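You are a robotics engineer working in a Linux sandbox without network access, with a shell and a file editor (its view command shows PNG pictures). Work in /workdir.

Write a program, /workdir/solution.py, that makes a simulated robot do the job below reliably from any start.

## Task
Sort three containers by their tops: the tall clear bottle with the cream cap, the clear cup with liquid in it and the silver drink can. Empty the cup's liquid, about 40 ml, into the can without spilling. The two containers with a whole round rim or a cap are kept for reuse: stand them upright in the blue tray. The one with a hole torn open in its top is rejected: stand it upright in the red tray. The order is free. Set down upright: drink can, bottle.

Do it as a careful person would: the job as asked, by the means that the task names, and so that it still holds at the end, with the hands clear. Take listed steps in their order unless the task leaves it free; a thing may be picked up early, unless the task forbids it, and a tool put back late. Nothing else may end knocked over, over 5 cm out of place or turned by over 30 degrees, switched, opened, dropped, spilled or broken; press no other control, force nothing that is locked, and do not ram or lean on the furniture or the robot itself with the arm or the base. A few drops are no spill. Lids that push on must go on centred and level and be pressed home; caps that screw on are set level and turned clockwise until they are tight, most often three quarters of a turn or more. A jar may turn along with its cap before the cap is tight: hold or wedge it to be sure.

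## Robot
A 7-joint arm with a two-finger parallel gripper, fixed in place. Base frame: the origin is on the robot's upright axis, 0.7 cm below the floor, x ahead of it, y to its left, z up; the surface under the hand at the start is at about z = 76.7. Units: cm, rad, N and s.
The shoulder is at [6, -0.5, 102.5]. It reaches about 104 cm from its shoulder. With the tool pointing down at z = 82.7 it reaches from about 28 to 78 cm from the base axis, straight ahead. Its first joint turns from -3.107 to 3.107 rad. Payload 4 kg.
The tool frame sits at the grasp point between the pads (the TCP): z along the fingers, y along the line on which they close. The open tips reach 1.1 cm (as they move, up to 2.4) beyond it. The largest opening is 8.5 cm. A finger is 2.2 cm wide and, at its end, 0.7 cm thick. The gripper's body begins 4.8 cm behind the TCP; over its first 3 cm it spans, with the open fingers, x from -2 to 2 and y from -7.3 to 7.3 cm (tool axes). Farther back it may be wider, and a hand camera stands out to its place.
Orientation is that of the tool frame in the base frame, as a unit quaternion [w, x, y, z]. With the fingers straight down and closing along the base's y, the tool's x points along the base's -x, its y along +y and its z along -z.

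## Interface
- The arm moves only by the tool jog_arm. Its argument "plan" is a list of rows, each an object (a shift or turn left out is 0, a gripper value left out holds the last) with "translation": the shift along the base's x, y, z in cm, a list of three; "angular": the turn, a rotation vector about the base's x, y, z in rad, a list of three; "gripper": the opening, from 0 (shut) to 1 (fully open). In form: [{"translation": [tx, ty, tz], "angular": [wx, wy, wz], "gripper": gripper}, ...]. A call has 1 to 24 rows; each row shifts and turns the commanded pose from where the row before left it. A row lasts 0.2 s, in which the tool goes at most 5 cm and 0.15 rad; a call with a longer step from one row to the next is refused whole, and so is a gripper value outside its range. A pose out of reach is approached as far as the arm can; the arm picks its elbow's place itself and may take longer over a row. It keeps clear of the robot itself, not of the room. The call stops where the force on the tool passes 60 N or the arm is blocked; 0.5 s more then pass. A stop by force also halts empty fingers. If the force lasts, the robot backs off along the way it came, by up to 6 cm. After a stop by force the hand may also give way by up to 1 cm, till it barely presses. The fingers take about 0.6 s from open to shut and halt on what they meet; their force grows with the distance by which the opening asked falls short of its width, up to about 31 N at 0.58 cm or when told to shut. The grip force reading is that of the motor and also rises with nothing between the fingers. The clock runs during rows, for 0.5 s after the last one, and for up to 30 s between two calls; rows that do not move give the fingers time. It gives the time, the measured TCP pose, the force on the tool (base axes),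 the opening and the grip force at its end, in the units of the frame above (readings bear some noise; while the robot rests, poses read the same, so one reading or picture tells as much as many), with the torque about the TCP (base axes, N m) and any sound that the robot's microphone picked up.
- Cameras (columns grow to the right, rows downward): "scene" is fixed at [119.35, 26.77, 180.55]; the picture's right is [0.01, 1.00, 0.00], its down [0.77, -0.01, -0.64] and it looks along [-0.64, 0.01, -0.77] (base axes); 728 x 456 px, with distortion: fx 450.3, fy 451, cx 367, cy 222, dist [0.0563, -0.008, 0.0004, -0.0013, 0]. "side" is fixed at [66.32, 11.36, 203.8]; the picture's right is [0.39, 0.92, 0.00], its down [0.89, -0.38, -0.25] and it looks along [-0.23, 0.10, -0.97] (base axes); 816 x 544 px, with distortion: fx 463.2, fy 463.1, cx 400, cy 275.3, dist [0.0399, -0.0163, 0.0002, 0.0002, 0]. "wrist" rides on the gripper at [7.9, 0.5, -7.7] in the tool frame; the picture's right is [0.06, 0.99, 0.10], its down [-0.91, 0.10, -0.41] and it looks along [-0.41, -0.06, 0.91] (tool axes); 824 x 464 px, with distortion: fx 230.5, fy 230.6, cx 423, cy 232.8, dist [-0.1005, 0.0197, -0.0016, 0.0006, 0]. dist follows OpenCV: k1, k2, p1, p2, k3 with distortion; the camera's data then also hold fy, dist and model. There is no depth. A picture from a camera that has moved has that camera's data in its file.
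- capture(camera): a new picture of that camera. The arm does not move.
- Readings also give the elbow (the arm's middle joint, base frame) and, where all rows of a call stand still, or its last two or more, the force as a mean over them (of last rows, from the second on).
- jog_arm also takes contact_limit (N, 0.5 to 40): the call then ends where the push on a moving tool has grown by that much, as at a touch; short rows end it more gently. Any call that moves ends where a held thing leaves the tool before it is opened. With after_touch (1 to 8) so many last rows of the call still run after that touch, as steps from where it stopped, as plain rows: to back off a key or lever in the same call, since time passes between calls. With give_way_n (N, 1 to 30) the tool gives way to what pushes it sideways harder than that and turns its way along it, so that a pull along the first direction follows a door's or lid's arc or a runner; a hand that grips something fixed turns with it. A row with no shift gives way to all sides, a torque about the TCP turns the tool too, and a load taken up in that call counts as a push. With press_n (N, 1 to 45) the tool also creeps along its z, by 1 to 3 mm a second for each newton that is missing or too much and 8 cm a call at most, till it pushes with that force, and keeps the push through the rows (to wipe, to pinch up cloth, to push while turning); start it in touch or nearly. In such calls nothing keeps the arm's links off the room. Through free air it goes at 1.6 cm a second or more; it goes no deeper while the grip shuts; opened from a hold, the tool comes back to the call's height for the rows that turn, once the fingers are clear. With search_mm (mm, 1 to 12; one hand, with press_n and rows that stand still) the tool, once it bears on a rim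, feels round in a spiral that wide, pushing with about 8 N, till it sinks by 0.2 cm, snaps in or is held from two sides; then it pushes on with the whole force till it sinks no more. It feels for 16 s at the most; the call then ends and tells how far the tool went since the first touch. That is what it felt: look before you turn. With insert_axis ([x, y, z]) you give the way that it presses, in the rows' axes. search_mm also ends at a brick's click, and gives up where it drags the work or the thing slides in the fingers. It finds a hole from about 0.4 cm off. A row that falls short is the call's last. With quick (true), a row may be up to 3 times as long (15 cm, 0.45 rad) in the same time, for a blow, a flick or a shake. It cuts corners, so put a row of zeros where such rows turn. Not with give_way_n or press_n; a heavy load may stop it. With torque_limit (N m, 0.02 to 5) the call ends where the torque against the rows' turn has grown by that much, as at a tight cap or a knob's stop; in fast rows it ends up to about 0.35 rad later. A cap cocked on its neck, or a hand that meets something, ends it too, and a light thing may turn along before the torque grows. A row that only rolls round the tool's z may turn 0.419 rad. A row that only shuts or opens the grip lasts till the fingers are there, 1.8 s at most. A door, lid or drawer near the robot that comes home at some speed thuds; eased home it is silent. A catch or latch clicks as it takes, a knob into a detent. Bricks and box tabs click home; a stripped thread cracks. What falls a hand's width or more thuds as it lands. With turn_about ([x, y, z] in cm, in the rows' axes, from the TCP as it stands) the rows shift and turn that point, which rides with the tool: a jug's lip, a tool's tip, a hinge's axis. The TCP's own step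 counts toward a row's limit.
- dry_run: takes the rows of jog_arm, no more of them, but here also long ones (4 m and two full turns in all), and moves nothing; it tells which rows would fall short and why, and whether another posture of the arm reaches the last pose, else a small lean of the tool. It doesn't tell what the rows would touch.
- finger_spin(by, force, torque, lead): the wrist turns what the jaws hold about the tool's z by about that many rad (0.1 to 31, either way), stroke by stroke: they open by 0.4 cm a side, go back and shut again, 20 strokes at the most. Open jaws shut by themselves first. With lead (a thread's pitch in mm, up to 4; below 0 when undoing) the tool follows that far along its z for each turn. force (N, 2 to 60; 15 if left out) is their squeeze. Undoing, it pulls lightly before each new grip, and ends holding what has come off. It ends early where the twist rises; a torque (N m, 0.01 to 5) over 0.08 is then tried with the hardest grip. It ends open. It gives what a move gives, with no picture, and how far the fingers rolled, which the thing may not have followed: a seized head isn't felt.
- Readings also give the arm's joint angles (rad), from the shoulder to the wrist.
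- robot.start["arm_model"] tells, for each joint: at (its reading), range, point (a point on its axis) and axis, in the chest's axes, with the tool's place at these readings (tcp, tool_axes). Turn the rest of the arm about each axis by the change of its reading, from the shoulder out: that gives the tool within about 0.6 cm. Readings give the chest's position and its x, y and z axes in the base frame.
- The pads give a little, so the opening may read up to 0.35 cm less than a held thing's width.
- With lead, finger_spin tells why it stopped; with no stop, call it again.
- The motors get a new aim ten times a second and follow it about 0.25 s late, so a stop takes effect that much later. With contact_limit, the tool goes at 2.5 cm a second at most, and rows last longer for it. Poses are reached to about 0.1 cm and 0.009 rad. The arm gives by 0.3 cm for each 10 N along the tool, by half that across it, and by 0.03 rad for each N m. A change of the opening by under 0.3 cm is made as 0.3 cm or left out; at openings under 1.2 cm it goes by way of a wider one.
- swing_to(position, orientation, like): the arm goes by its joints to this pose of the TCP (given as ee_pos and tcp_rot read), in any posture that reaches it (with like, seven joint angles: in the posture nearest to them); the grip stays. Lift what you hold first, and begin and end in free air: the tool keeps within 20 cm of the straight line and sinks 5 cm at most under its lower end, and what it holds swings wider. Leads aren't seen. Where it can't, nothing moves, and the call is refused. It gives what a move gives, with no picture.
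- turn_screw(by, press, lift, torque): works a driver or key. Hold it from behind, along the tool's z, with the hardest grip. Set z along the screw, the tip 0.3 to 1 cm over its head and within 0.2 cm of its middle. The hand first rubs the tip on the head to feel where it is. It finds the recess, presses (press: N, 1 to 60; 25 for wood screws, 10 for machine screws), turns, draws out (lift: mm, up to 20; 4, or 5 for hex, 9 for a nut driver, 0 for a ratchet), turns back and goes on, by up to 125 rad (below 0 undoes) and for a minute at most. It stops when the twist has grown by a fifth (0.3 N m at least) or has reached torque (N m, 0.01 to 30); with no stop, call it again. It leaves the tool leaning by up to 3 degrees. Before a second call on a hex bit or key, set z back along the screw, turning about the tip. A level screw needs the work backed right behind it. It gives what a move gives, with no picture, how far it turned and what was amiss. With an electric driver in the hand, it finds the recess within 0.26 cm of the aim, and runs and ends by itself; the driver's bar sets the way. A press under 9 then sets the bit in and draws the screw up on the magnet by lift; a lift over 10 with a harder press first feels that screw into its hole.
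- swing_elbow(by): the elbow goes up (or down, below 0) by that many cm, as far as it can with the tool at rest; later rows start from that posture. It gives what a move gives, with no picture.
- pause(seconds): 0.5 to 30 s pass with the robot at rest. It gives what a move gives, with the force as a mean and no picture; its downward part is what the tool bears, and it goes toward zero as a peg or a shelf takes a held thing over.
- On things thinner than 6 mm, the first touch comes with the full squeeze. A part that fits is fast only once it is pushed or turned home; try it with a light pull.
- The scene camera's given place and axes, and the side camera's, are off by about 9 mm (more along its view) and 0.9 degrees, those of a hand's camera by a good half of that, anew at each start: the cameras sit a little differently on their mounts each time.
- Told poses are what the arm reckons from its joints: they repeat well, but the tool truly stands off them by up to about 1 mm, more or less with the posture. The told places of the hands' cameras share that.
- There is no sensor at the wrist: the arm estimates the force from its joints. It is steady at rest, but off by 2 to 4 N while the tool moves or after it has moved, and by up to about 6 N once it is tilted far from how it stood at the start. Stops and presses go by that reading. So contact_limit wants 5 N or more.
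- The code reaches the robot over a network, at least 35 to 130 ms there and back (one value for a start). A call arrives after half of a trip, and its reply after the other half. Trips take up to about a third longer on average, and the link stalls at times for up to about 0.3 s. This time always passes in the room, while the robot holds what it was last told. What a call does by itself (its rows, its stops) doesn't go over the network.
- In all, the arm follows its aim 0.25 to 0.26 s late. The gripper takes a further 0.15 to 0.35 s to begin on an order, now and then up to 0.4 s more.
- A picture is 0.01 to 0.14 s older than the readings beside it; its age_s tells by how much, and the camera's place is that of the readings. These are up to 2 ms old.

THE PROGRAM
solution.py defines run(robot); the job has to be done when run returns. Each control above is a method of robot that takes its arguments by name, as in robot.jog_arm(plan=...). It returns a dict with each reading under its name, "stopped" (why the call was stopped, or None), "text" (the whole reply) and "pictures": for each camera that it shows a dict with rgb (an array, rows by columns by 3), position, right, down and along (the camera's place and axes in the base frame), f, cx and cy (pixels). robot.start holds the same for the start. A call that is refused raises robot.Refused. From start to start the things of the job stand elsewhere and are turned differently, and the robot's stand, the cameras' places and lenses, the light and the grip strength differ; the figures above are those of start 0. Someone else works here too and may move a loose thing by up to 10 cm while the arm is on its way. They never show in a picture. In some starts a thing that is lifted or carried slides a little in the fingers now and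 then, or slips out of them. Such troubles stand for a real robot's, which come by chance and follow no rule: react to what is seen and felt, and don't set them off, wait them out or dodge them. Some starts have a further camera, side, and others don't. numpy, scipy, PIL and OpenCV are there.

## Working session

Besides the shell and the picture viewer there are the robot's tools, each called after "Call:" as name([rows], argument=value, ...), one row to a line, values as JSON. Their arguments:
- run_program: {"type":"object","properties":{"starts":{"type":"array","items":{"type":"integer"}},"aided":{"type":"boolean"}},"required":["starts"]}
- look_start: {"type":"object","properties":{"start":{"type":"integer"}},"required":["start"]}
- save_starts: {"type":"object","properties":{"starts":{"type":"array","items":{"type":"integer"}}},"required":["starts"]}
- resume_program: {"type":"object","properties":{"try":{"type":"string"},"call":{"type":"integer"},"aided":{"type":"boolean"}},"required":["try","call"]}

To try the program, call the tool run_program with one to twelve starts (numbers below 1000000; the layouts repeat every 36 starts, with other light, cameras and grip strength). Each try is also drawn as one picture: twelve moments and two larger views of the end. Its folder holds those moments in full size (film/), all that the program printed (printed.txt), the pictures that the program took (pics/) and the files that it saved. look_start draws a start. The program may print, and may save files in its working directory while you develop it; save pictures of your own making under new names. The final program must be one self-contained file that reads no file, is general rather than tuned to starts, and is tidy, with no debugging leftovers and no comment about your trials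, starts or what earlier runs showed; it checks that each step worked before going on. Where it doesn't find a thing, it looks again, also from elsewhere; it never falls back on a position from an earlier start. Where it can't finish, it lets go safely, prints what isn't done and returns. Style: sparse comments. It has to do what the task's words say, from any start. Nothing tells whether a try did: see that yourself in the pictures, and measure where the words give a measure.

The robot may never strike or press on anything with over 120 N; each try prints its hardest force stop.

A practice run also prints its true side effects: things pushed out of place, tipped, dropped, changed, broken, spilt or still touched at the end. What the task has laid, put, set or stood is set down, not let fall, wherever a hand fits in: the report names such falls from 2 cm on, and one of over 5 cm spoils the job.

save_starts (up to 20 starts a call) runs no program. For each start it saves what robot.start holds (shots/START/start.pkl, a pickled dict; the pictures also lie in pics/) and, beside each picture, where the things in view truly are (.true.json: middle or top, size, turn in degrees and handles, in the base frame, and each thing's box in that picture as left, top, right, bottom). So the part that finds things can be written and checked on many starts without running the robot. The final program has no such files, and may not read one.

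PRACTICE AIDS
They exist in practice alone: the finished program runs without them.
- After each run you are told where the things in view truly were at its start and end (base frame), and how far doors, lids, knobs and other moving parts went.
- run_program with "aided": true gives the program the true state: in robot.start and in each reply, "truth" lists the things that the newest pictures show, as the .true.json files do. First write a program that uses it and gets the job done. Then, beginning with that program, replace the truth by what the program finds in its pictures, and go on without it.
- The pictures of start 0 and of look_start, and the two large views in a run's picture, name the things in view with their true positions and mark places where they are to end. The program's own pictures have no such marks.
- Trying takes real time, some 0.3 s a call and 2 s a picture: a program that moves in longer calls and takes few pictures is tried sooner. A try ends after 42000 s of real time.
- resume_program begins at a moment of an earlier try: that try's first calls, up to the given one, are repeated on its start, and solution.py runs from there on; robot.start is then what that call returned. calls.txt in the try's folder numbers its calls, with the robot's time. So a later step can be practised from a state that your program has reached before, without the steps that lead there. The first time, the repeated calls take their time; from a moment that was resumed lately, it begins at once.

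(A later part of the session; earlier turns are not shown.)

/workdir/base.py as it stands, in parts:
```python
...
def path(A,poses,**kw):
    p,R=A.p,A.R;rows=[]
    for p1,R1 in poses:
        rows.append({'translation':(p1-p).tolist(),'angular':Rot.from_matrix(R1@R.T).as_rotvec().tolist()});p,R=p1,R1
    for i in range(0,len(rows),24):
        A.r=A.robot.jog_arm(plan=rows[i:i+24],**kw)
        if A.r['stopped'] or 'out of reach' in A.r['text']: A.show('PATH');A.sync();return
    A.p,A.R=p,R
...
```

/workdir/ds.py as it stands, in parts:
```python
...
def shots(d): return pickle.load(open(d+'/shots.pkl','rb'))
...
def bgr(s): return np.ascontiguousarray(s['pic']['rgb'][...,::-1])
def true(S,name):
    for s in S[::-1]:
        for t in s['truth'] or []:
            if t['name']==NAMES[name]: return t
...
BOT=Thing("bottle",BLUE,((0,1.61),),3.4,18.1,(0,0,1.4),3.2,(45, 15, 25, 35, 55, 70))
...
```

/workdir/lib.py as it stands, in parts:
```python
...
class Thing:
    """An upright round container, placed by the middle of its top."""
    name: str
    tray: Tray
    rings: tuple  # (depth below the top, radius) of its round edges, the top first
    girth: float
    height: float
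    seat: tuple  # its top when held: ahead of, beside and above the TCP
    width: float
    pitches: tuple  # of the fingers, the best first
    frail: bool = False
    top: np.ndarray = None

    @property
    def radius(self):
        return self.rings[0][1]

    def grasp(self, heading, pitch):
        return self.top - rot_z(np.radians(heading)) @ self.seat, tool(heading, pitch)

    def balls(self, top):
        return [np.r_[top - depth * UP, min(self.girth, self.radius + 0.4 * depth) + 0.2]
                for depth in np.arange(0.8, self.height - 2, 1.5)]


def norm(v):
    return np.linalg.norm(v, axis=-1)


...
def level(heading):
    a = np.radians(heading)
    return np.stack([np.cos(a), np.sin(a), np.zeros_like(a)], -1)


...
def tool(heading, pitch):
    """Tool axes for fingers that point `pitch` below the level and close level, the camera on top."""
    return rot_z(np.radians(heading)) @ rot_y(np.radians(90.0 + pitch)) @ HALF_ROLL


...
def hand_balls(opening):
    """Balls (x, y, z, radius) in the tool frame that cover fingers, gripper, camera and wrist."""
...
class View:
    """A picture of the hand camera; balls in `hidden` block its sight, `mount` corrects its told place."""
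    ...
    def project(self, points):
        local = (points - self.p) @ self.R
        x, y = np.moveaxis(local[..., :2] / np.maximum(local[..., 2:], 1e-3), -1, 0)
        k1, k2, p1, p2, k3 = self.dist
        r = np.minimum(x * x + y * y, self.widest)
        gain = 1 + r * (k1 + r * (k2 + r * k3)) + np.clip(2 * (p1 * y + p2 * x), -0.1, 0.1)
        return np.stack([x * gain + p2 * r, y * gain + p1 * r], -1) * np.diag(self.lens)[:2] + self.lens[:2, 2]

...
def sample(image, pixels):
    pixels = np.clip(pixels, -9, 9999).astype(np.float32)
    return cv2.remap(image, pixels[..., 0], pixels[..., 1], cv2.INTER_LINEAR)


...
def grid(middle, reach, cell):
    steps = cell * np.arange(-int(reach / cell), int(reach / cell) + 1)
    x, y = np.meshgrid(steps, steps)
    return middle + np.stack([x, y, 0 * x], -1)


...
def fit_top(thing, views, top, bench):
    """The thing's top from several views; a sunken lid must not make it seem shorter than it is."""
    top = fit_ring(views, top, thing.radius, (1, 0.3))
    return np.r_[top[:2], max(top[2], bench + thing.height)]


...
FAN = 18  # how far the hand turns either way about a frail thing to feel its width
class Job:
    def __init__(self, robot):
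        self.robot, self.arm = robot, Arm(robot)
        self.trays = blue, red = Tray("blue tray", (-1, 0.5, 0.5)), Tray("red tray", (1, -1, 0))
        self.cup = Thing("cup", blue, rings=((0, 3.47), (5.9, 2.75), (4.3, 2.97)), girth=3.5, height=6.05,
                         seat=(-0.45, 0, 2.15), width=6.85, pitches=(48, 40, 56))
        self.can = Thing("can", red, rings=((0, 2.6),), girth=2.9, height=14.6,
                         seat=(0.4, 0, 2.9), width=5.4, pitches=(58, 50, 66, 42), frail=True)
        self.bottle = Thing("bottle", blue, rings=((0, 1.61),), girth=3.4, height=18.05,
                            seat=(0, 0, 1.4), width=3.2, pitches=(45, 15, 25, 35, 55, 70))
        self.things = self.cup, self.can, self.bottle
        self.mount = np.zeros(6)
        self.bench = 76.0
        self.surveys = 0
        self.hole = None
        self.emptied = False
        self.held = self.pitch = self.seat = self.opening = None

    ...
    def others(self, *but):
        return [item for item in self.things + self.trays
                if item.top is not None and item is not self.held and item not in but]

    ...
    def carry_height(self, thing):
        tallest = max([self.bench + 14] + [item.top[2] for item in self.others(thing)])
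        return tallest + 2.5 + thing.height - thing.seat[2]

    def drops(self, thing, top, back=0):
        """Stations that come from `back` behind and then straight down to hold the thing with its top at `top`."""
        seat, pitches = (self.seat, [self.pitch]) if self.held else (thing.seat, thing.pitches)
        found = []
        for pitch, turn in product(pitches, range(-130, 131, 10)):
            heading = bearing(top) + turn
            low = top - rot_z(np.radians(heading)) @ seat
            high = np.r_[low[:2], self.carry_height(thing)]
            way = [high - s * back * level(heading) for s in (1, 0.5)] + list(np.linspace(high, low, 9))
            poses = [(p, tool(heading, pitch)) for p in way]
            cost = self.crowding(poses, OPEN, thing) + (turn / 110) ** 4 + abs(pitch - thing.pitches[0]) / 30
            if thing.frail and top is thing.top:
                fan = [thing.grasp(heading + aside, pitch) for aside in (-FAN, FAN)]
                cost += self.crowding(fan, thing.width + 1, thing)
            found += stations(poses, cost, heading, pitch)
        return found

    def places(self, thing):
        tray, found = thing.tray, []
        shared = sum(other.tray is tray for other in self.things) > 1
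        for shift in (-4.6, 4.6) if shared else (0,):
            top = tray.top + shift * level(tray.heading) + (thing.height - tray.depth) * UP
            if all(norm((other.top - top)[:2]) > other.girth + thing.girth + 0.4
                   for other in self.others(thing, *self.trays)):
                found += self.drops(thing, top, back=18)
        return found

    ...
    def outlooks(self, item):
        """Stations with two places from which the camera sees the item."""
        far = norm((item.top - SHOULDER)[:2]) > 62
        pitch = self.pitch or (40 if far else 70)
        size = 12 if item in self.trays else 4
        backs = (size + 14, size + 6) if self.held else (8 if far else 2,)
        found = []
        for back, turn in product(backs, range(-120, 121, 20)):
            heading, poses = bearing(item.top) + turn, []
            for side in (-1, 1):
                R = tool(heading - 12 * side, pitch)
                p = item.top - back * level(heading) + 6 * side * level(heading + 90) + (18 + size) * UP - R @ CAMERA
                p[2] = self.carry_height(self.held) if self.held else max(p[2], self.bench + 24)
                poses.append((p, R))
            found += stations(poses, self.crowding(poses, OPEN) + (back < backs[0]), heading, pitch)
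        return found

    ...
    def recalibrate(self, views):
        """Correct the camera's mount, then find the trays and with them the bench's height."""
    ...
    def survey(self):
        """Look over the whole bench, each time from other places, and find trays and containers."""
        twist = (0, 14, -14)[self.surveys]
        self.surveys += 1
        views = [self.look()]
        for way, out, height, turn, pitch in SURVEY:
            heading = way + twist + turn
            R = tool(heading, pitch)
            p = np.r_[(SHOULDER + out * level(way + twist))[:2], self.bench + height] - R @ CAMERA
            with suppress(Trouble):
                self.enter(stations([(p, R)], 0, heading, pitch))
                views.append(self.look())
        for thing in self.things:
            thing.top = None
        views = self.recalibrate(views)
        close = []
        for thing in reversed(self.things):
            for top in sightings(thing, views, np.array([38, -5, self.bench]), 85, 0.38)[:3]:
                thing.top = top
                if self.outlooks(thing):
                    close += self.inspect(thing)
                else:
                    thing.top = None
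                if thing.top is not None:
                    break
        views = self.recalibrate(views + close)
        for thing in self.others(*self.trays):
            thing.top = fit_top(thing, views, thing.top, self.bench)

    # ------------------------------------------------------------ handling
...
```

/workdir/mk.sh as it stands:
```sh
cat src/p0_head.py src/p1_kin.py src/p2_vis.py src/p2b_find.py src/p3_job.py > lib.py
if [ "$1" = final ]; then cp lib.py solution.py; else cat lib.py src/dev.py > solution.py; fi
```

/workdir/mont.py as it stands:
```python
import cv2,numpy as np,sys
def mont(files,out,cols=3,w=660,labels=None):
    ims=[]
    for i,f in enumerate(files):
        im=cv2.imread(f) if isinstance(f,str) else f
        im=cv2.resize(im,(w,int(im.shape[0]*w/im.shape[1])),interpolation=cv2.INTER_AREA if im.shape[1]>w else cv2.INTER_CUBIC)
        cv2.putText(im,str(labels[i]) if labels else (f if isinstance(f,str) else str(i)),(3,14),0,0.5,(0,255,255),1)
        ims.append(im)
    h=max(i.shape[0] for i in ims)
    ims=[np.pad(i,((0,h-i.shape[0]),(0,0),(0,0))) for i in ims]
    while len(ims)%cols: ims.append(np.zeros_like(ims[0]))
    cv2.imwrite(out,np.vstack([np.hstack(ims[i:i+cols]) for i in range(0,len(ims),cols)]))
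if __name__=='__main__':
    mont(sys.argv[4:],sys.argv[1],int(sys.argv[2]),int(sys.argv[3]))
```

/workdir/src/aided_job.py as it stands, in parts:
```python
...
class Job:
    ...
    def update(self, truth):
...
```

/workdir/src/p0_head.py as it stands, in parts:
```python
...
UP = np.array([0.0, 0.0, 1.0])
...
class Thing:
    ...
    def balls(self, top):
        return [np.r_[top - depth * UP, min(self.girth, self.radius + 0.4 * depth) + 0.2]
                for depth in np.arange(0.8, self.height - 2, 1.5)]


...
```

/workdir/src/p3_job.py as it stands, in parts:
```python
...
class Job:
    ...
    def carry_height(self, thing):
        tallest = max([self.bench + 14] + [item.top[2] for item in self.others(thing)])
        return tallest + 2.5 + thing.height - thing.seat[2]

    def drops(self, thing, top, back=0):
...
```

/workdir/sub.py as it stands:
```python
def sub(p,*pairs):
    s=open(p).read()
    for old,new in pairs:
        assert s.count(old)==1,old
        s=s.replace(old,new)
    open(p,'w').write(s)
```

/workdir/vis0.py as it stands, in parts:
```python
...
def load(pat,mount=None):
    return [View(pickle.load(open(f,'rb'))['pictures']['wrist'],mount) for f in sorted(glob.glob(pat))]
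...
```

```bash
cd /workdir && for d in runs/041_*; do echo $d; cat $d/exp.txt | sed 's/ \[\]//g; s/.name.: .alcohol bottle., //; s/.size.: \[[^]]*\], //'; done; ls runs/041_start28/pics | grep wrist.png | tr '\n' ' '
```

```text
runs/041_start21
# 48.921787654472894 {'centre': [85.7, -1.5, 85.0], 'yaw': -163.0, 'tilt': 0, 'foot_top_z': [76.6, 93.4]}
down True [2.2, -3.2, 4.4]
6.36/19.3 6.4/16.3 6.4/16.1 6.4/16.3 6.36/15.6 6.36/15.4 6.36/12.7 6.31/12.0 6.27/13.9 6.31/14.6 6.31/15.0 6.36/15.5 6.36/15.4 6.36/16.4 6.36/18.6 6.36/19.1 6.4/19.1 6.36/18.7 6.36/18.7 6.36/19.1 6.36/19.2 6.4/19.4 6.4/19.1 6.36/18.3 6.36/17.6 
 {'centre': [86.0, -0.3, 85.0], 'yaw': -159.0, 'tilt': 0, 'foot_top_z': [76.6, 93.4]}
lifted 6.31/13.7 {'centre': [86.5, -0.4, 88.0], 'yaw': -160.0, 'tilt': 0, 'foot_top_z': [79.6, 96.4]}
runs/041_start28
# 49.08150643888463 {'centre': [88.1, 28.4, 85.7], 'yaw': -151.0, 'tilt': 0, 'foot_top_z': [77.3, 94.1]}
down True [-0.2, -0.6, 1.7]
6.51/16.8 6.55/17.1 6.55/20.5 6.55/20.3 6.59/20.0 6.59/20.4 6.59/20.8 6.59/20.4 6.59/20.7 6.59/20.2 6.59/20.0 6.55/19.8 6.55/19.8 6.51/19.6 6.51/16.9 6.47/17.2 6.44/17.3 6.47/17.6 6.51/17.7 6.51/16.7 6.55/19.9 6.55/19.9 6.55/19.2 6.59/20.2 6.59/20.7 
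 {'centre': [88.1, 28.9, 85.7], 'yaw': -151.0, 'tilt': 0, 'foot_top_z': [77.3, 94.1]}
lifted 6.55/19.2 {'centre': [88.2, 28.9, 88.7], 'yaw': -151.0, 'tilt': 0, 'foot_top_z': [80.3, 97.1]}
8.0 6.47/35.6 [-0.5, -1.7, -0.2]
7.5 6.47/34.6 [-0.6, -1.2, 0.8]
7.0 6.47/35.9 [0.4, -2.5, 3.4]
6.5 6.47/34.1 [-1.7, -1.8, 2.3]
6.0 6.47/34.7 [-1.4, -1.3, 0.2]
5.5 6.47/35.1 [-1.4, -1.7, 0.3]
5.0 6.44/35.1 [0.0, -0.3, 0.8]
4.5 6.44/34.4 [0.1, 0.2, 0.6]
4.0 6.44/34.7 [0.3, -2.3, 1.2]
3.5 6.2/35.3 [-0.7, -2.4, 0.4]
3.0 5.81/35.6 [0.2, -2.3, 1.0]
2.5 3.2/27.3 [-1.9, -2.7, 8.2]
2.0 3.16/27.9 [-0.6, -2.1, 2.7]
runs/041_start3
# 51.11049496195348 {'centre': [83.4, 15.2, 85.8], 'yaw': -155.0, 'tilt': 0, 'foot_top_z': [77.4, 94.2]}
down True [-2.7, 1.3, -0.1]
6.49/23.7 6.49/24.4 6.49/24.5 6.49/24.8 6.49/25.1 6.49/24.1 6.45/26.2 6.45/24.2 6.45/24.0 6.4/24.0 6.4/20.8 6.4/17.5 6.36/21.0 6.36/21.6 6.4/21.7 6.45/23.3 6.45/24.7 6.49/25.1 6.49/24.7 6.49/24.7 6.49/24.7 6.49/25.3 6.49/24.1 6.49/24.3 6.49/24.3 
 {'centre': [83.6, 16.1, 85.8], 'yaw': -154.0, 'tilt': 0, 'foot_top_z': [77.4, 94.2]}
lifted 6.36/20.0 {'centre': [83.8, 16.0, 88.3], 'yaw': -154.0, 'tilt': 0, 'foot_top_z': [79.9, 96.7]}
000_wrist.png 003_wrist.png 009_wrist.png 011_wrist.png 013_wrist.png 016_wrist.png 110_wrist.png 115_wrist.png 
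```

```bash
cd /workdir && d=runs/041_start28/pics && python mont.py v/bb.png 2 640 $d/009_wrist.png $d/011_wrist.png $d/013_wrist.png $d/016_wrist.png runs/041_start28/film/05* runs/041_start21/film/05*
```

```text
(no output)
```

View /workdir/v/bb.png

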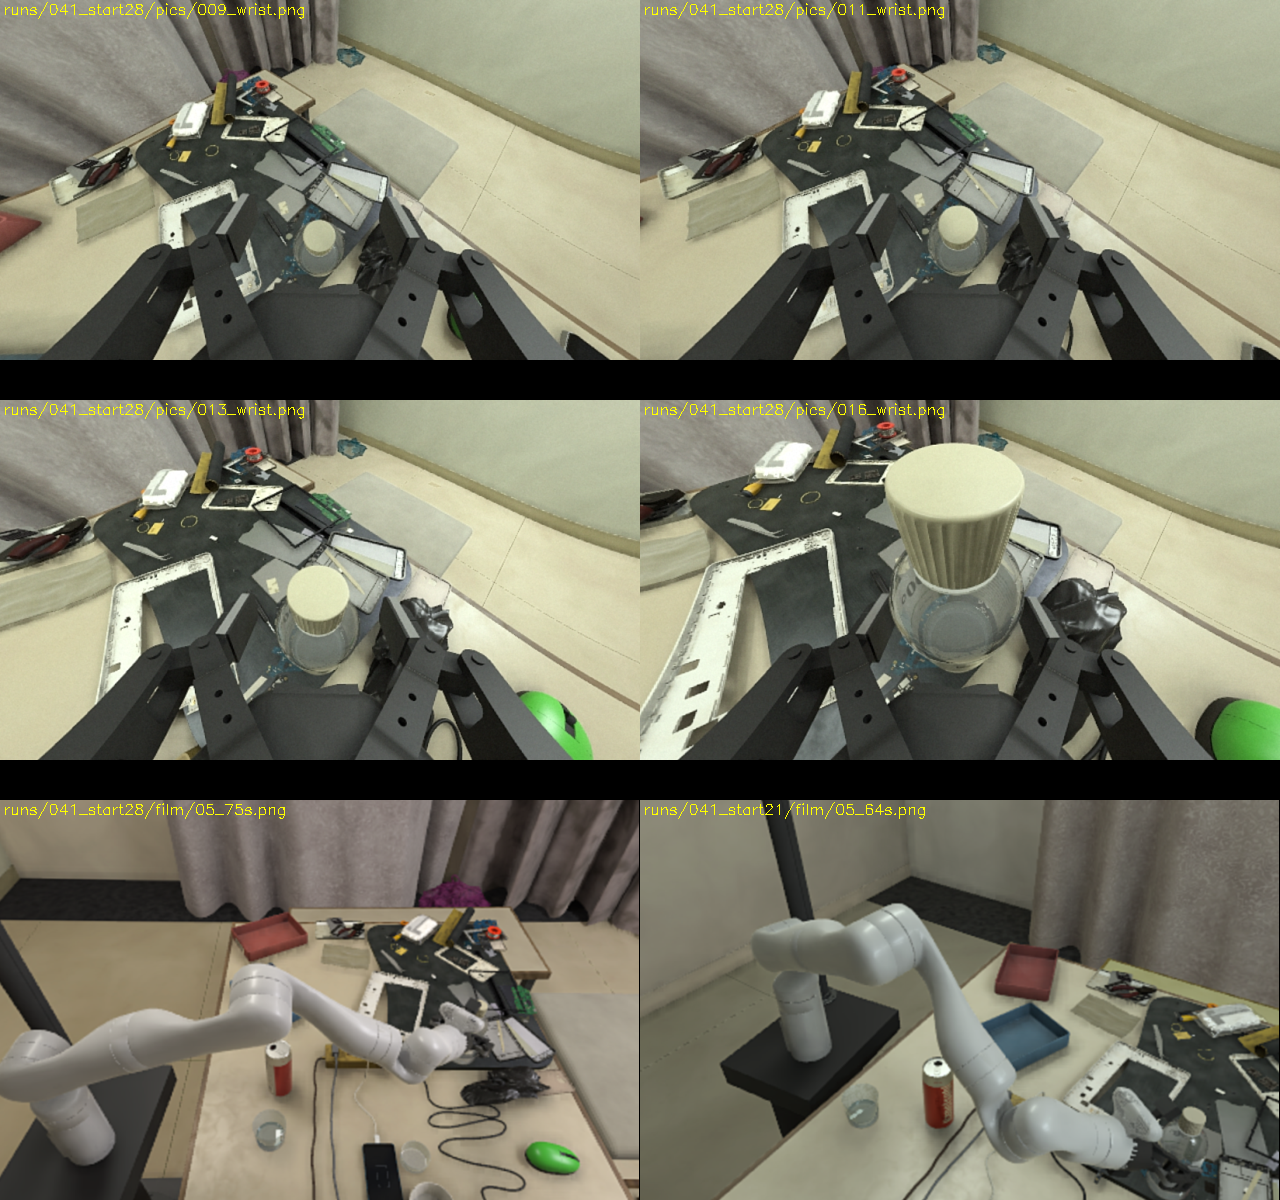

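```bash
cd /workdir && cat > tmp.py <<'E'
import json,pickle,glob
from ds import *
C=[];B=[]
for d in glob.glob('shots/*/start.pkl'):
    st=pickle.load(open(d,'rb'));w,x,y,z=st['tcp_rot'];R=Rotation.from_quat([x,y,z,w]).as_matrix();pic=st['pictures']['wrist']
    a=np.array(pic['along'])@R
    C.append(np.r_[(np.array(pic['position'])-st['ee_pos'])@R,np.degrees(np.arctan2(-a[0],a[2])),np.degrees(np.arcsin(a[1])),pic['f'],pic['rgb'].shape[1],pic['rgb'].shape[0]])
    for t in json.load(open(d[:-9]+'pics/000_scene.true.json'))['things']:
        if t['name']=='alcohol bottle':B.append(t['size'])
for f in glob.glob('runs/036*/pics/000_wrist.json'):
    j=json.load(open(f));print(j['f'],j['cx'],j['cy'],end=' | ')
C=np.array(C);print();print(C.min(0),C.mean(0),C.max(0),sep='\n');print(np.unique(B,axis=0,return_counts=True))
E
python tmp.py
```

```text
245.9 408.4 245.7 | 220.5 414.7 222.1 | 249.5 396.5 232.3 | 250.2 425.6 229.3 | 202.1 397.9 223.3 | 223.5 408.3 231.7 | 417.9 423.1 230.0 | 241.5 397.4 228.7 | 236.4 401.7 231.2 | 255.3 426.7 231.0 | 
[  7.38  -0.62  -8.13  21.38  -4.08 173.   824.   464.  ]
[  7.91   0.07  -7.81  25.86   0.6  237.05 824.   464.  ]
[  8.55   0.54  -7.44  30.24   3.99 306.1  824.   464.  ]
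(array([[ 6.7,  6.7, 16.8]]), array([40]))
```

```bash
cd /workdir && python - <<'E'
import json,glob,cv2,numpy as np
seen={}
for f in sorted(glob.glob('runs/*/pics/000_wrist.json')+glob.glob('shots/*/pics/000_wrist.json')):
    j=json.load(open(f));seen[j['f']]=f
fs=sorted(seen);print(np.round(fs).astype(int))
f=seen[fs[-1]];print(f,json.load(open(f)),cv2.imread(f[:-4]+'png').shape)
import os
d=os.path.dirname(f);L=sorted(glob.glob(d+'/*_wrist.png'));print(len(L))
from mont import mont
mont([L[k] for k in (0,22,24,25,27,31,34,35,36)],'v/n.png',3,480)
E
```

```text
[173 198 198 199 200 202 203 211 212 213 214 217 218 220 223 224 224 227
 228 230 230 231 232 232 235 236 238 238 241 242 242 243 245 245 246 248
 250 250 253 254 255 261 265 265 266 268 271 273 278 279 297 306 392 418]
runs/036_start241930/pics/000_wrist.json {'position': [16.35, 29.6, 123.93], 'right': [-0.0355, 0.9993, -0.0052], 'down': [0.8653, 0.0333, 0.5001], 'along': [0.4999, 0.0131, -0.866], 'f': 417.9, 'cx': 423.1, 'cy': 230.0, 'fy': 417.8, 'dist': [-0.1084, -0.0007, 0.0005, -0.0018, 0], 'model': 'radial', 'age_s': 0.021} (464, 824, 3)
43
```

View /workdir/v/n.png

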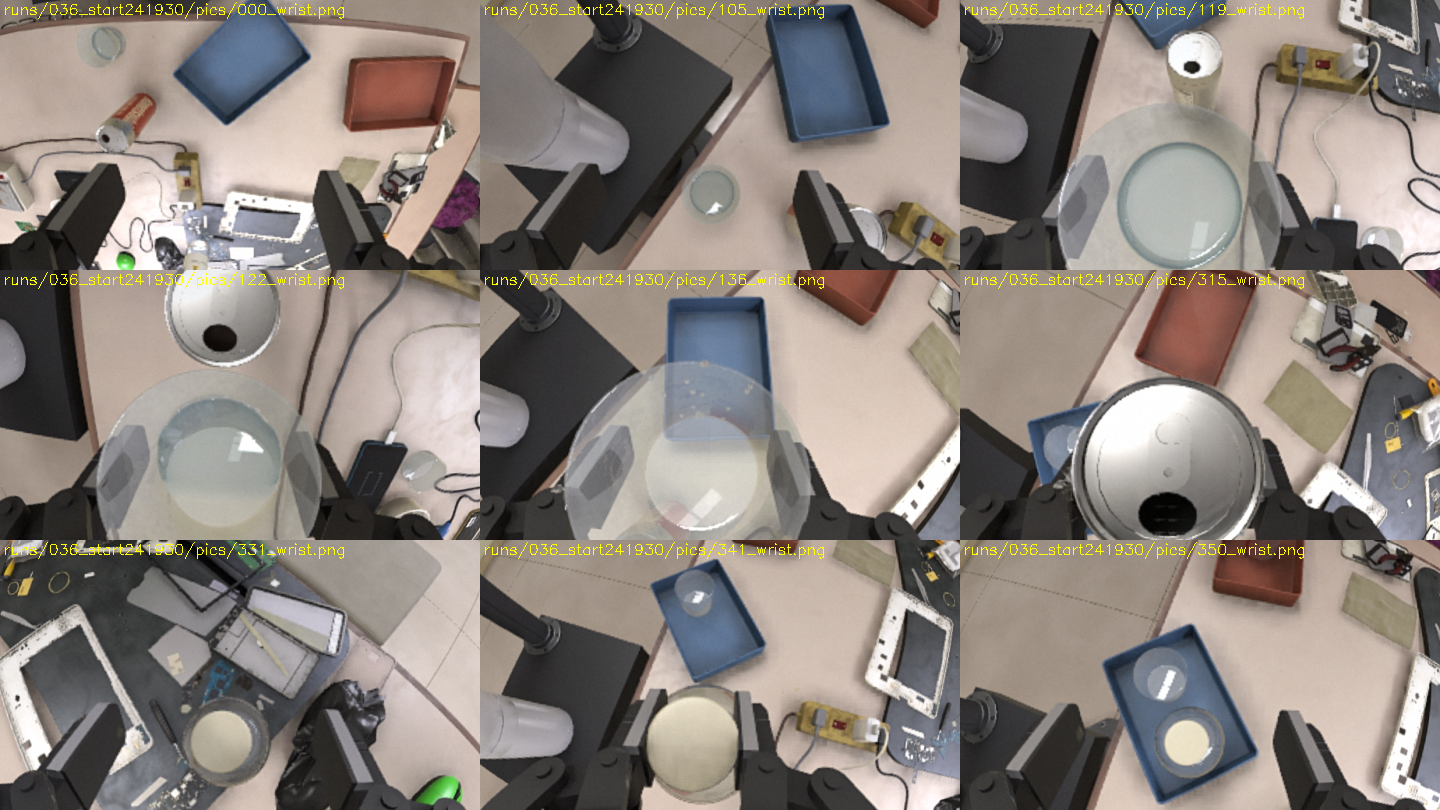

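```bash
cd /workdir && cp -r src src_bak36 && python - <<'E'
from sub import sub
sub('src/p0_head.py',
("""    frail: bool = False
""","""    sights: tuple = ((18, 0),)  # (distance, angle off the heading) at which the camera sees past it when held
    frail: bool = False
"""))
sub('src/p3_job.py',
("""                            seat=(0, 0, 1.4), width=3.2, pitches=(45, 15, 25, 35, 55, 70))
""","""                            seat=(0, 0, 8), width=6.6, pitches=(30, 25, 35, 20), sights=((35, 58), (35, -58)))
"""),
("""        return tallest + 2.5 + thing.height - thing.seat[2]
""","""        return tallest + 2.5 + thing.height - min(thing.seat[2], 6)
"""),
("""    def drops(self, thing, top, back=0):
        \"\"\"Stations that come from `back` behind and then straight down to hold the thing with its top at `top`.\"\"\"
""","""    def drops(self, thing, top, sights=((0, 0),)):
        \"\"\"Stations that come along a line of sight and then straight down to hold the thing with its top at `top`.\"\"\"
"""),
("""        for pitch, turn in product(pitches, range(-130, 131, 10)):
""","""        for pitch, turn, (back, aside) in product(pitches, range(-130, 131, 10), sights):
"""),
("""            way = [high - s * back * level(heading) for s in (1, 0.5)] + list(np.linspace(high, low, 9))
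""","""            way = [high - s * back * level(heading + aside) for s in (1, 0.5)] + list(np.linspace(high, low, 9))
"""),
("""                fan = [thing.grasp(heading + aside, pitch) for aside in (-FAN, FAN)]
""","""                fan = [thing.grasp(heading + end, pitch) for end in (-FAN, FAN)]
"""),
("""                found += self.drops(thing, top, back=18)
""","""                found += self.drops(thing, top, thing.sights)
"""),
("""        backs = (size + 14, size + 6) if self.held else (8 if far else 2,)
        found = []
        for back, turn in product(backs, range(-120, 121, 20)):
""","""        sights = ([(back + size - less, aside) for less in (4, 12) for back, aside in self.held.sights] if self.held
                  else [(8 if far else 2, 0)])
        found = []
        for (back, aside), turn in product(sights, range(-120, 121, 20)):
"""),
("""                R = tool(heading - 12 * side, pitch)
""","""                R = tool(heading - aside - 12 * side, pitch)
"""),
("""(back < backs[0])""","""(back < sights[0][0])"""),
("""        \"\"\"Look over the whole bench, each time from other places, and find trays and containers.\"\"\"
""","""        \"\"\"Look over the whole bench, each time from other places, and find the trays and the missing containers.\"\"\"
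"""),
("""        for thing in self.things:
            thing.top = None
        views = self.recalibrate(views)
        close = []
        for thing in reversed(self.things):
""","""        views = self.recalibrate(views)
        missing, close = [thing for thing in reversed(self.things) if thing.top is None], []
        for thing in missing:
"""),
("""        for thing in self.others(*self.trays):
            thing.top = fit_top(thing, views, thing.top, self.bench)
""","""        for thing in missing:
            if thing.top is not None:
                thing.top = fit_top(thing, views, thing.top, self.bench)
"""))
E
sh mk.sh && python plantest.py > /tmp/pt_after.txt; grep -c NO /tmp/pt_after.txt; grep -o '^[0-9]* \|bottle.*' /tmp/pt_after.txt | paste - - - - ; awk 'length>120' lib.py
```

```text
0
0 	bottle (-30,30,0.1-) (-40,30,0.8-) 1.0	1 	bottle (-40,30,0.1-) (-50,30,1.3-) 1.0
2 	bottle (30,30,0.1-) (60,30,2.0-) 1.0	3 	bottle (30,30,0.1-) (50,30,1.1-) 1.0
4 	bottle (30,30,0.1-) (40,30,0.9-) 1.0	5 	bottle (30,30,0.1-) (30,30,0.5-) 1.0
6 	bottle (30,30,0.2) (30,30,0.8) 1.0	7 	bottle (-40,30,0.1-) (-40,30,0.8-) 1.0
8 	bottle (40,30,0.2) (60,30,1.7) 0.9	9 	bottle (-40,30,0.1-) (-50,30,1.6-) 0.9
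10 	bottle (50,30,0.2) (60,30,1.9) 0.9	11 	bottle (30,30,0.1-) (30,30,0.5-) 1.0
12 	bottle (30,30,0.1-) (60,30,1.7-) 0.9	13 	bottle (40,30,0.2) (60,30,1.9) 1.0
14 	bottle (-30,30,0.1-) (-40,30,1.0-) 1.0	15 	bottle (30,30,0.1-) (40,30,0.7-) 1.0
16 	bottle (-40,30,0.1-) (-50,30,1.6-) 0.9	17 	bottle (30,30,0.1-) (40,30,0.7-) 1.0
18 	bottle (30,30,0.1-) (50,30,1.1-) 0.9	19 	bottle (30,30,0.1-) (50,30,1.5-) 1.0
20 	bottle (40,30,0.2) (60,30,2.1) 0.9	21 	bottle (50,30,0.1-) (50,30,1.1-) 1.0
22 	bottle (30,25,0.3-) (60,25,2.4-) 0.9	23 	bottle (-30,30,0.1-) (-50,30,1.3-) 1.0
24 	bottle (-30,30,0.1-) (-50,30,1.4-) 1.0	25 	bottle (30,30,0.1-) (40,30,0.8-) 1.0
26 	bottle (30,30,0.1-) (40,30,0.7-) 1.0	27 	bottle (-30,30,0.1-) (-40,30,0.7-) 1.0
28 	bottle (30,30,0.2) (40,30,1.4) 1.0	29 	bottle (30,30,0.1-) (40,30,0.7-) 1.0
30 	bottle (-30,30,0.1-) (-30,30,0.5-) 0.9	31 	bottle (-40,30,0.1-) (-50,30,1.5-) 1.0
32 	bottle (30,30,0.1-) (40,30,0.7-) 1.0	33 	bottle (50,30,0.2) (60,30,1.9) 1.0
34 	bottle (30,30,0.1-) (30,30,0.5-) 0.9	35 	bottle (40,30,0.1-) (50,30,1.1-) 0.9
```

```bash
cd /workdir && python - <<'E'
from sub import sub
sub('src/p3_job.py',
("""        tallest = max([self.bench + 14] + [item.top[2] for item in self.others(thing)])
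        return tallest + 2.5 + thing.height - min(thing.seat[2], 6)
""","""        \"\"\"A height of the hand at which the thing clears the others even if it slides down a little.\"\"\"
        tallest = max([self.bench + 14] + [item.top[2] for item in self.others(thing)])
        return tallest + 1.6 + thing.height - 0.6 * thing.seat[2]
"""))
E
cat > src/exp6.py <<'E'

_init=Job.__init__
def _init2(s,robot):
    _init(s,robot);s.emptied=True;s.cup.rings=s.cup.rings[:2]
Job.__init__=_init2
E
sh mk.sh && cat src/exp6.py >> solution.py
```

```text
(no output)
```

Call:
resume_program(try="036_start738496", call=278, aided=true)

```text
start 738496: the program ran to its end; ended at 769 s after 138 calls; force stops 0; side effects: none; picture: runs/042_start738496/film.png
truly, at the start (base frame, cm): alcohol dipping cup middle [44.0, 2.9, 79.1], turned 28.0 degrees; empty drink can middle [44.3, 15.9, 83.4], turned -119.0 degrees; blue sorting tray middle [38.0, 44.3, 78.1], turned -138.0 degrees; red sorting tray middle [33.7, 72.3, 78.1], turned -57.0 degrees; alcohol bottle middle [88.1, 28.4, 85.7], turned -151.0 degrees; grey heating plate plug middle [56.9, 25.2, 79.3], turned 5.0 degrees; grey USB plug middle [64.6, 25.9, 83.4], turned 5.0 degrees; white charging lead middle [64.4, 17.1, 80.2]; power strip switch middle [60.9, 25.6, 79.0], turned to -11.0 degrees (shut -11.0, open 11.0); white phone charger middle [64.6, 25.9, 80.4], turned 5.0 degrees; yellow power strip middle [62.4, 25.7, 77.5], turned 5.0 degrees; grey heating plate cord middle [59.8, -1.0, 76.9]; black iron plug middle [68.2, 26.3, 79.3], turned 5.0 degrees
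truly, at the end (base frame, cm): alcohol dipping cup middle [41.1, 40.9, 79.5], turned 54.0 degrees; empty drink can middle [33.7, 72.4, 83.8], turned -104.0 degrees; blue sorting tray middle [38.0, 44.3, 78.1], turned -138.0 degrees; red sorting tray middle [33.7, 72.3, 78.1], turned -57.0 degrees; alcohol bottle middle [35.2, 47.7, 84.9], turned -113.0 degrees; bottle cap middle [35.2, 47.7, 93.1], turned -113.0 degrees; beige rag middle [58.7, 66.0, 76.2], its own corners [[51.5, 71.8, 76.2], [51.0, 62.0, 76.2], [65.8, 60.5, 76.2], [66.3, 70.4, 76.2]], 100% lying open; grey heating plate plug middle [56.9, 25.2, 79.3], turned 5.0 degrees; grey USB plug middle [64.6, 25.9, 83.4], turned 5.0 degrees; power strip switch middle [60.9, 25.6, 79.0], turned to -11.0 degrees (shut -11.0, open 11.0); white phone charger middle [64.6, 25.9, 80.4], turned 5.0 degrees; yellow power strip middle [62.4, 25.7, 77.5], turned 5.0 degrees; black glass surround middle [56.0, 78.6, 77.4], turned -117.0 degrees; white tablet frame middle [72.2, 44.7, 77.6], turned -104.0 degrees
truly, parts that move: power strip switch turns from -11 (shut) to 11 (open) degrees: -11 at the start, -11 to -11 on the way, -11 at the end; heating plate switch turns from -11 (shut) to 11 (open) degrees: -11 at the start, -11 to -11 on the way, -11 at the end; tweezer leaf turns from 0 (shut) to 4 (open) degrees: -0 at the start, -0 to -0 on the way, -0 at the end; soldering iron switch turns from -11 (shut) to 11 (open) degrees: -11 at the start, -11 to -11 on the way, -11 at the end; pliers handle turns from 0 (shut) to 32 (open) degrees: -0 at the start, -0 to -0 on the way, -0 at the end; parts scale tare button slides from 0 (shut) to 2 (open) mm: -0 at the start, -0 to -0 on the way, -0 at the end
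```

```bash
cd /workdir && sed -n '/SURVEY/,$p' runs/042_start738496/log.txt | sed 's/ q \[[^]]*\]//; s/ F \[[^]]*\]//' | grep -v best_place | cut -c1-170 | head -70
```

```text
   # SURVEY ['cup[41.15, 40.99, 82.38]', 'can[33.8, 72.51, 91.24]', 'bottle[88.31, 28.52, 95.21]'] ['blue tray[38.1, 44.43, 79.86] h132', 'red tray[33.72, 72.4, 80.05] h3
81 swing_to 671.4 [64.35, 32.24, 101.52] g 8.51 0.0  
82 swing_to 674.1 [80.31, 33.59, 103.02] g 8.51 0.1  
83 swing_to 679.8 [88.3, 28.51, 106.13] g 8.51 0.1  
   # enter [] -> station turn 30 pitch 30 cost 0.08 q[0.13, 0.95, 0.0, 0.79, 2.16, -0.77, -1.89]
86 capture approach bottle
   # spot_thing ['bottle[88.31, 28.52, 95.21]'] -> [88.23, 28.53, 95.21]
87 jog_arm 684.5 [88.28, 28.47, 98.74] g 8.51 0.0  
89 capture approach bottle
   # spot_thing ['bottle[88.23, 28.53, 95.21]'] -> [88.31, 28.55, 95.21]
90 jog_arm 691.6 [88.28, 28.55, 87.23] g 8.51 0.1  
91 jog_arm 693.2 [88.28, 28.56, 87.24] g 7.13 0.1  
92 jog_arm 695.3 [88.26, 28.51, 87.29] g 6.24 25.5  
93 jog_arm 697.5 [88.29, 28.55, 89.3] g 6.2 24.8  
94 jog_arm 700.7 [88.3, 28.55, 106.19] g 6.2 24.8  
95 swing_to 702.6 [76.88, 28.71, 106.15] g 6.2 25.1  
96 swing_to 704.1 [64.23, 28.66, 106.13] g 6.2 24.8  
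   # enter [] -> station turn 30 pitch 30 cost 0.52 q[0.03, 0.75, 0.0, 1.21, 2.05, -1.34, -1.26]
99 capture place bottle bottle [64.3, 28.6, 104.4] tilt 0 rel [0.0, -0.1, -1.7]
   # find_tray ['blue tray[38.1, 44.43, 79.86] h132'] -> None
100 swing_to 707.2 [62.26, 10.19, 106.09] g 6.2 24.7  
   # enter [] -> station turn 108 pitch 30 cost 0.57 q[-0.31, 0.55, 0.0, 1.59, 1.99, -1.24, -1.1]
103 capture inspect blue tray bottle [62.2, 10.2, 104.5] tilt 0 rel [0.0, -0.1, -1.6]
104 jog_arm 710.7 [52.18, 4.68, 106.07] g 6.2 24.8  
106 capture inspect blue tray bottle [52.2, 4.6, 104.4] tilt 1 rel [-0.0, -0.1, -1.7]
   # find_tray ['blue tray[38.1, 44.43, 79.86] h132'] -> blue tray[37.81, 44.74, 79.86] h132
   # inspect ['blue tray[37.81, 44.74, 79.86] h132'] -> []
107 jog_arm 717.5 [37.51, 41.53, 106.11] g 6.2 24.7  
108 jog_arm 719.6 [35.04, 47.78, 106.06] g 6.2 24.6  
109 jog_arm 726.2 [35.05, 47.8, 91.33] g 6.2 24.8  
110 jog_arm 730.2 [35.06, 47.79, 86.61] g 6.2 24.8 STOP stopped in row 17: the force on the tool changed by as much as was asked; the commanded pose now lies on the row's
   # touch_down [] -> 0.25
111 jog_arm 731.6 [35.06, 47.79, 86.61] g 7.23 0.0  
112 jog_arm 733.1 [35.07, 47.79, 86.61] g 8.51 0.0  
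113 jog_arm 736.1 [35.1, 47.83, 102.95] g 8.51 0.1  
115 capture stand bottle bottle [35.2, 47.7, 84.9] tilt 0 rel [0.1, -0.1, -18.0]
   # spot_thing ['bottle[35.03, 47.85, 94.36]'] -> [35.23, 47.84, 94.36]
116 swing_to 740.1 [46.34, 46.29, 104.68] g 8.51 0.1  
117 swing_to 743.4 [31.11, 39.09, 106.29] g 8.51 0.0  
   # enter [] -> station turn -49 pitch 70 cost 0.78 q[0.75, 0.18, -0.45, 1.68, 0.34, 1.04, -0.79]
120 capture inspect bottle
121 jog_arm 747.4 [26.69, 52.4, 106.33] g 8.51 0.0  
123 capture inspect bottle
   # sightings ['bottleNone'] -> [[35.3, 47.65, 94.42]]
   # inspect ['bottle[35.3, 47.65, 94.36]'] -> []
   # find_tray ['blue tray[37.81, 44.74, 79.86] h132'] -> blue tray[38.12, 44.38, 79.86] h132
124 swing_to 753.0 [33.48, 63.3, 102.25] g 8.51 0.1  
   # enter [] -> station turn -26 pitch 40 cost 0.85 q[0.91, 0.52, -0.45, 1.69, 1.33, 0.33, -1.3]
127 capture inspect can
128 jog_arm 756.5 [24.71, 70.91, 102.1] g 8.51 0.1  
130 capture inspect can
   # sightings ['canNone'] -> [[33.78, 72.51, 91.21]]
   # find_hole [] -> [-1.26, 0.3, -0.0]
   # inspect ['can[33.77, 72.5, 91.24]'] -> []
   # find_tray ['red tray[33.72, 72.4, 80.05] h33'] -> red tray[33.7, 72.4, 80.05] h34
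131 swing_to 761.5 [33.32, 35.29, 99.97] g 8.51 0.1  
   # enter [] -> station turn -69 pitch 70 cost 0.67 q[1.13, 0.26, 0.0, 1.78, 0.38, 0.98, -1.29]
134 capture inspect cup
135 jog_arm 765.5 [35.89, 49.18, 99.97] g 8.51 0.0  
137 capture inspect cup
   # sightings ['cupNone'] -> [[41.16, 40.87, 82.51]]
   # inspect ['cup[41.16, 40.86, 82.38]'] -> []
   # find_tray ['blue tray[38.12, 44.38, 79.86] h132'] -> blue tray[38.11, 44.33, 79.86] h132
138 jog_arm 769.0 [35.86, 49.09, 103.0] g 8.51 0.1  
   # cpu 41.654578705
```

```bash
cd /workdir && cat > tmp.py <<'E'
from ds import *
S=shots('runs/042_start738496');ims=[]
for s in S:
    if s['n'] in(99,103,106):
        v=View(s['pic'],s['hidden'],s['mount']);im=bgr(s).copy();im[v.clear==0]//=2;ims.append(im);print(v.f)
mont(ims,'v/t.png',2,640)
E
python tmp.py
```

```text
245.9
245.9
245.9
```

View /workdir/v/t.png

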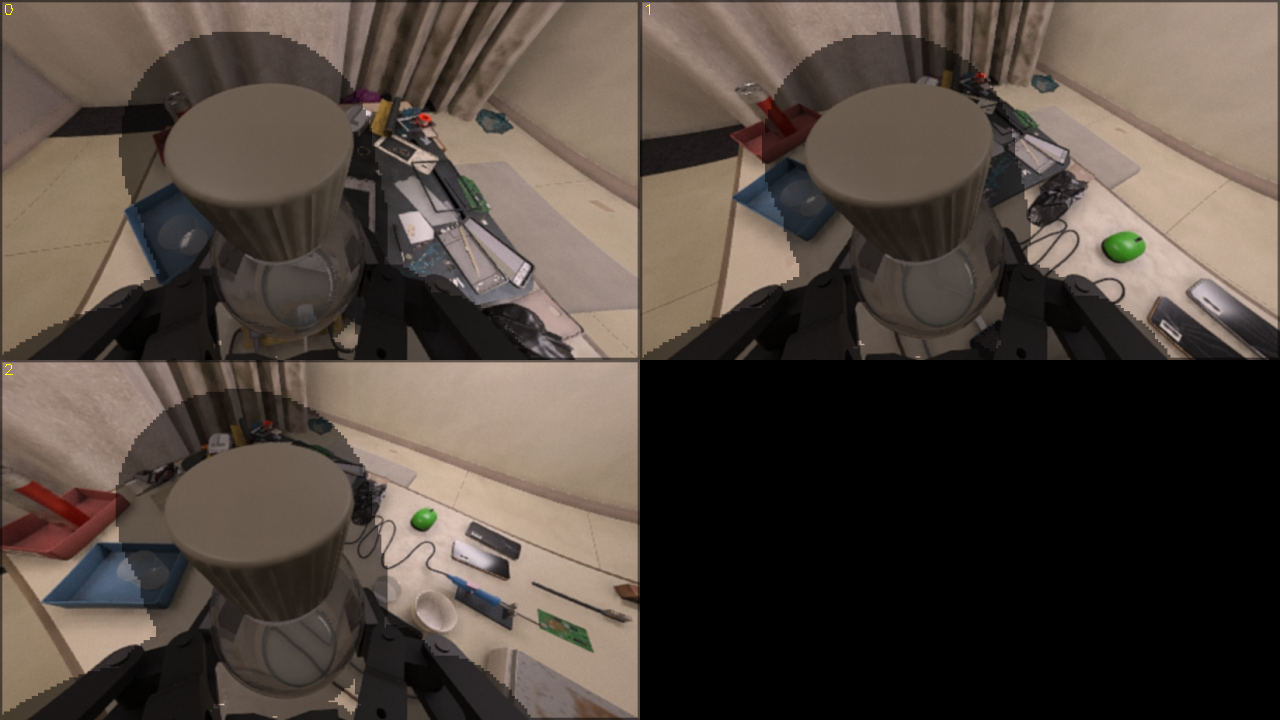

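```bash
cd /workdir && cat > tmp.py <<'E'
import json,pickle,glob,collections
from ds import *
H=collections.defaultdict(list)
for i in range(36):
    T={}
    for f in glob.glob(f'shots/{i}/pics/*.true.json'):
        for t in json.load(open(f))['things']: T[t['name']]=t
    bench=T['blue sorting tray']['foot_top_z'][0];b=np.array(T['alcohol bottle']['centre']);tr=np.array(T['blue sorting tray']['centre'])
    for n,t in T.items():
        z=t['foot_top_z'][1] if 'foot_top_z' in t else t['centre'][2]+t.get('size',[0,0,0])[2]/2
        if z-bench>5: H[n].append((z-bench,norm((t['centre']-b)[:2]),norm((t['centre']-tr)[:2])))
for n,v in H.items(): v=np.array(v);print(n,len(v),'top',v[:,0].max().round(1),'to bottle',v[:,1].min().round(),'to tray',v[:,2].min().round())
print(T.get('white charging lead'))
E
python tmp.py
```

```text
alcohol dipping cup 36 top 6.1 to bottle 44.0 to tray 24.0
empty drink can 36 top 14.6 to bottle 41.0 to tray 13.0
alcohol bottle 36 top 18.0 to bottle 0.0 to tray 41.0
grey USB plug 13 top 8.5 to bottle 24.0 to tray 24.0
white phone charger 9 top 7.1 to bottle 24.0 to tray 24.0
None
```

```bash
cd /workdir && python - <<'E'
from sub import sub
sub('src/p0_head.py',("min(self.girth, self.radius + 0.4 * depth) + 0.2]","np.interp(depth, (2.5, 5.5), (self.radius + 0.3, self.girth + 0.2))]"))
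E
sh mk.sh; cat > tmp.py <<'E'
import json,pickle,glob
from ds import *
cams=[]
for i,d in enumerate(sorted(glob.glob('shots/*/start.pkl'))[:14]):
    st=pickle.load(open(d,'rb'));w,x,y,z=st['tcp_rot'];R=Rotation.from_quat([x,y,z,w]).as_matrix();pic=dict(st['pictures']['wrist'])
    pic['position']=(np.array(pic['position'])-st['ee_pos'])@R
    for k in('right','down','along'):pic[k]=np.array(pic[k])@R
    cams.append(pic)
disc=grid(np.zeros(3),11,1).reshape(-1,3);disc=disc[norm(disc)<11]
for pitch,D in((20,8.5),(20,9.5),(25,8.5),(16,8.5),(16,9.5)):
    R=tool(0,pitch);p=np.array([0,0,15+1.6+18.05-0.6*D]);res={}
    for narrow in(0,1):
      for c in cams:
        pic={**c,'position':p+R@c['position'],**{k:R@c[k] for k in('right','down','along')}}
        if narrow: pic.update(f=420,fy=420,dist=[-.1,0,0,0,0])
        hid=[np.r_[p+R@b[:3],b[3]+.25] for b in hand_balls(6.4) if b[2]>-8]+BOT.balls(p+D*UP)
        v=View(pic,hid,np.zeros(6))
        for back in(28,34,40,46):
            for a in(35,45,55,65):
                res.setdefault((back,a),[[],[]])[narrow].append(sample(v.clear,v.project((disc+back*level(a)+4*UP)[None])).mean())
    best=sorted(res,key=lambda k:-min(map(min,res[k])))[:4]
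    print(pitch,D,*[f"{k}: wide {min(res[k][0]):.2f} narrow {min(res[k][1]):.2f}/{np.mean(res[k][1]):.2f};" for k in best])
E
python tmp.py
```

```text
20 8.5 (40, 55): wide 0.91 narrow 0.92/0.98; (46, 45): wide 0.84 narrow 0.86/0.96; (46, 55): wide 1.00 narrow 0.82/0.97; (34, 65): wide 0.89 narrow 0.79/0.91;
20 9.5 (46, 55): wide 0.89 narrow 0.80/0.94; (34, 65): wide 0.78 narrow 0.75/0.86; (40, 55): wide 0.72 narrow 0.73/0.90; (40, 65): wide 0.97 narrow 0.61/0.85;
25 8.5 (40, 55): wide 0.88 narrow 0.89/0.97; (34, 65): wide 0.91 narrow 0.84/0.94; (46, 55): wide 0.97 narrow 0.81/0.96; (34, 55): wide 0.71 narrow 0.72/0.88;
16 8.5 (40, 55): wide 0.91 narrow 0.91/0.97; (46, 55): wide 1.00 narrow 0.82/0.97; (46, 45): wide 0.80 narrow 0.81/0.95; (34, 55): wide 0.73 narrow 0.74/0.88;
16 9.5 (46, 55): wide 0.90 narrow 0.81/0.94; (40, 55): wide 0.76 narrow 0.78/0.91; (34, 65): wide 0.80 narrow 0.72/0.83; (34, 55): wide 0.62 narrow 0.64/0.81;
```

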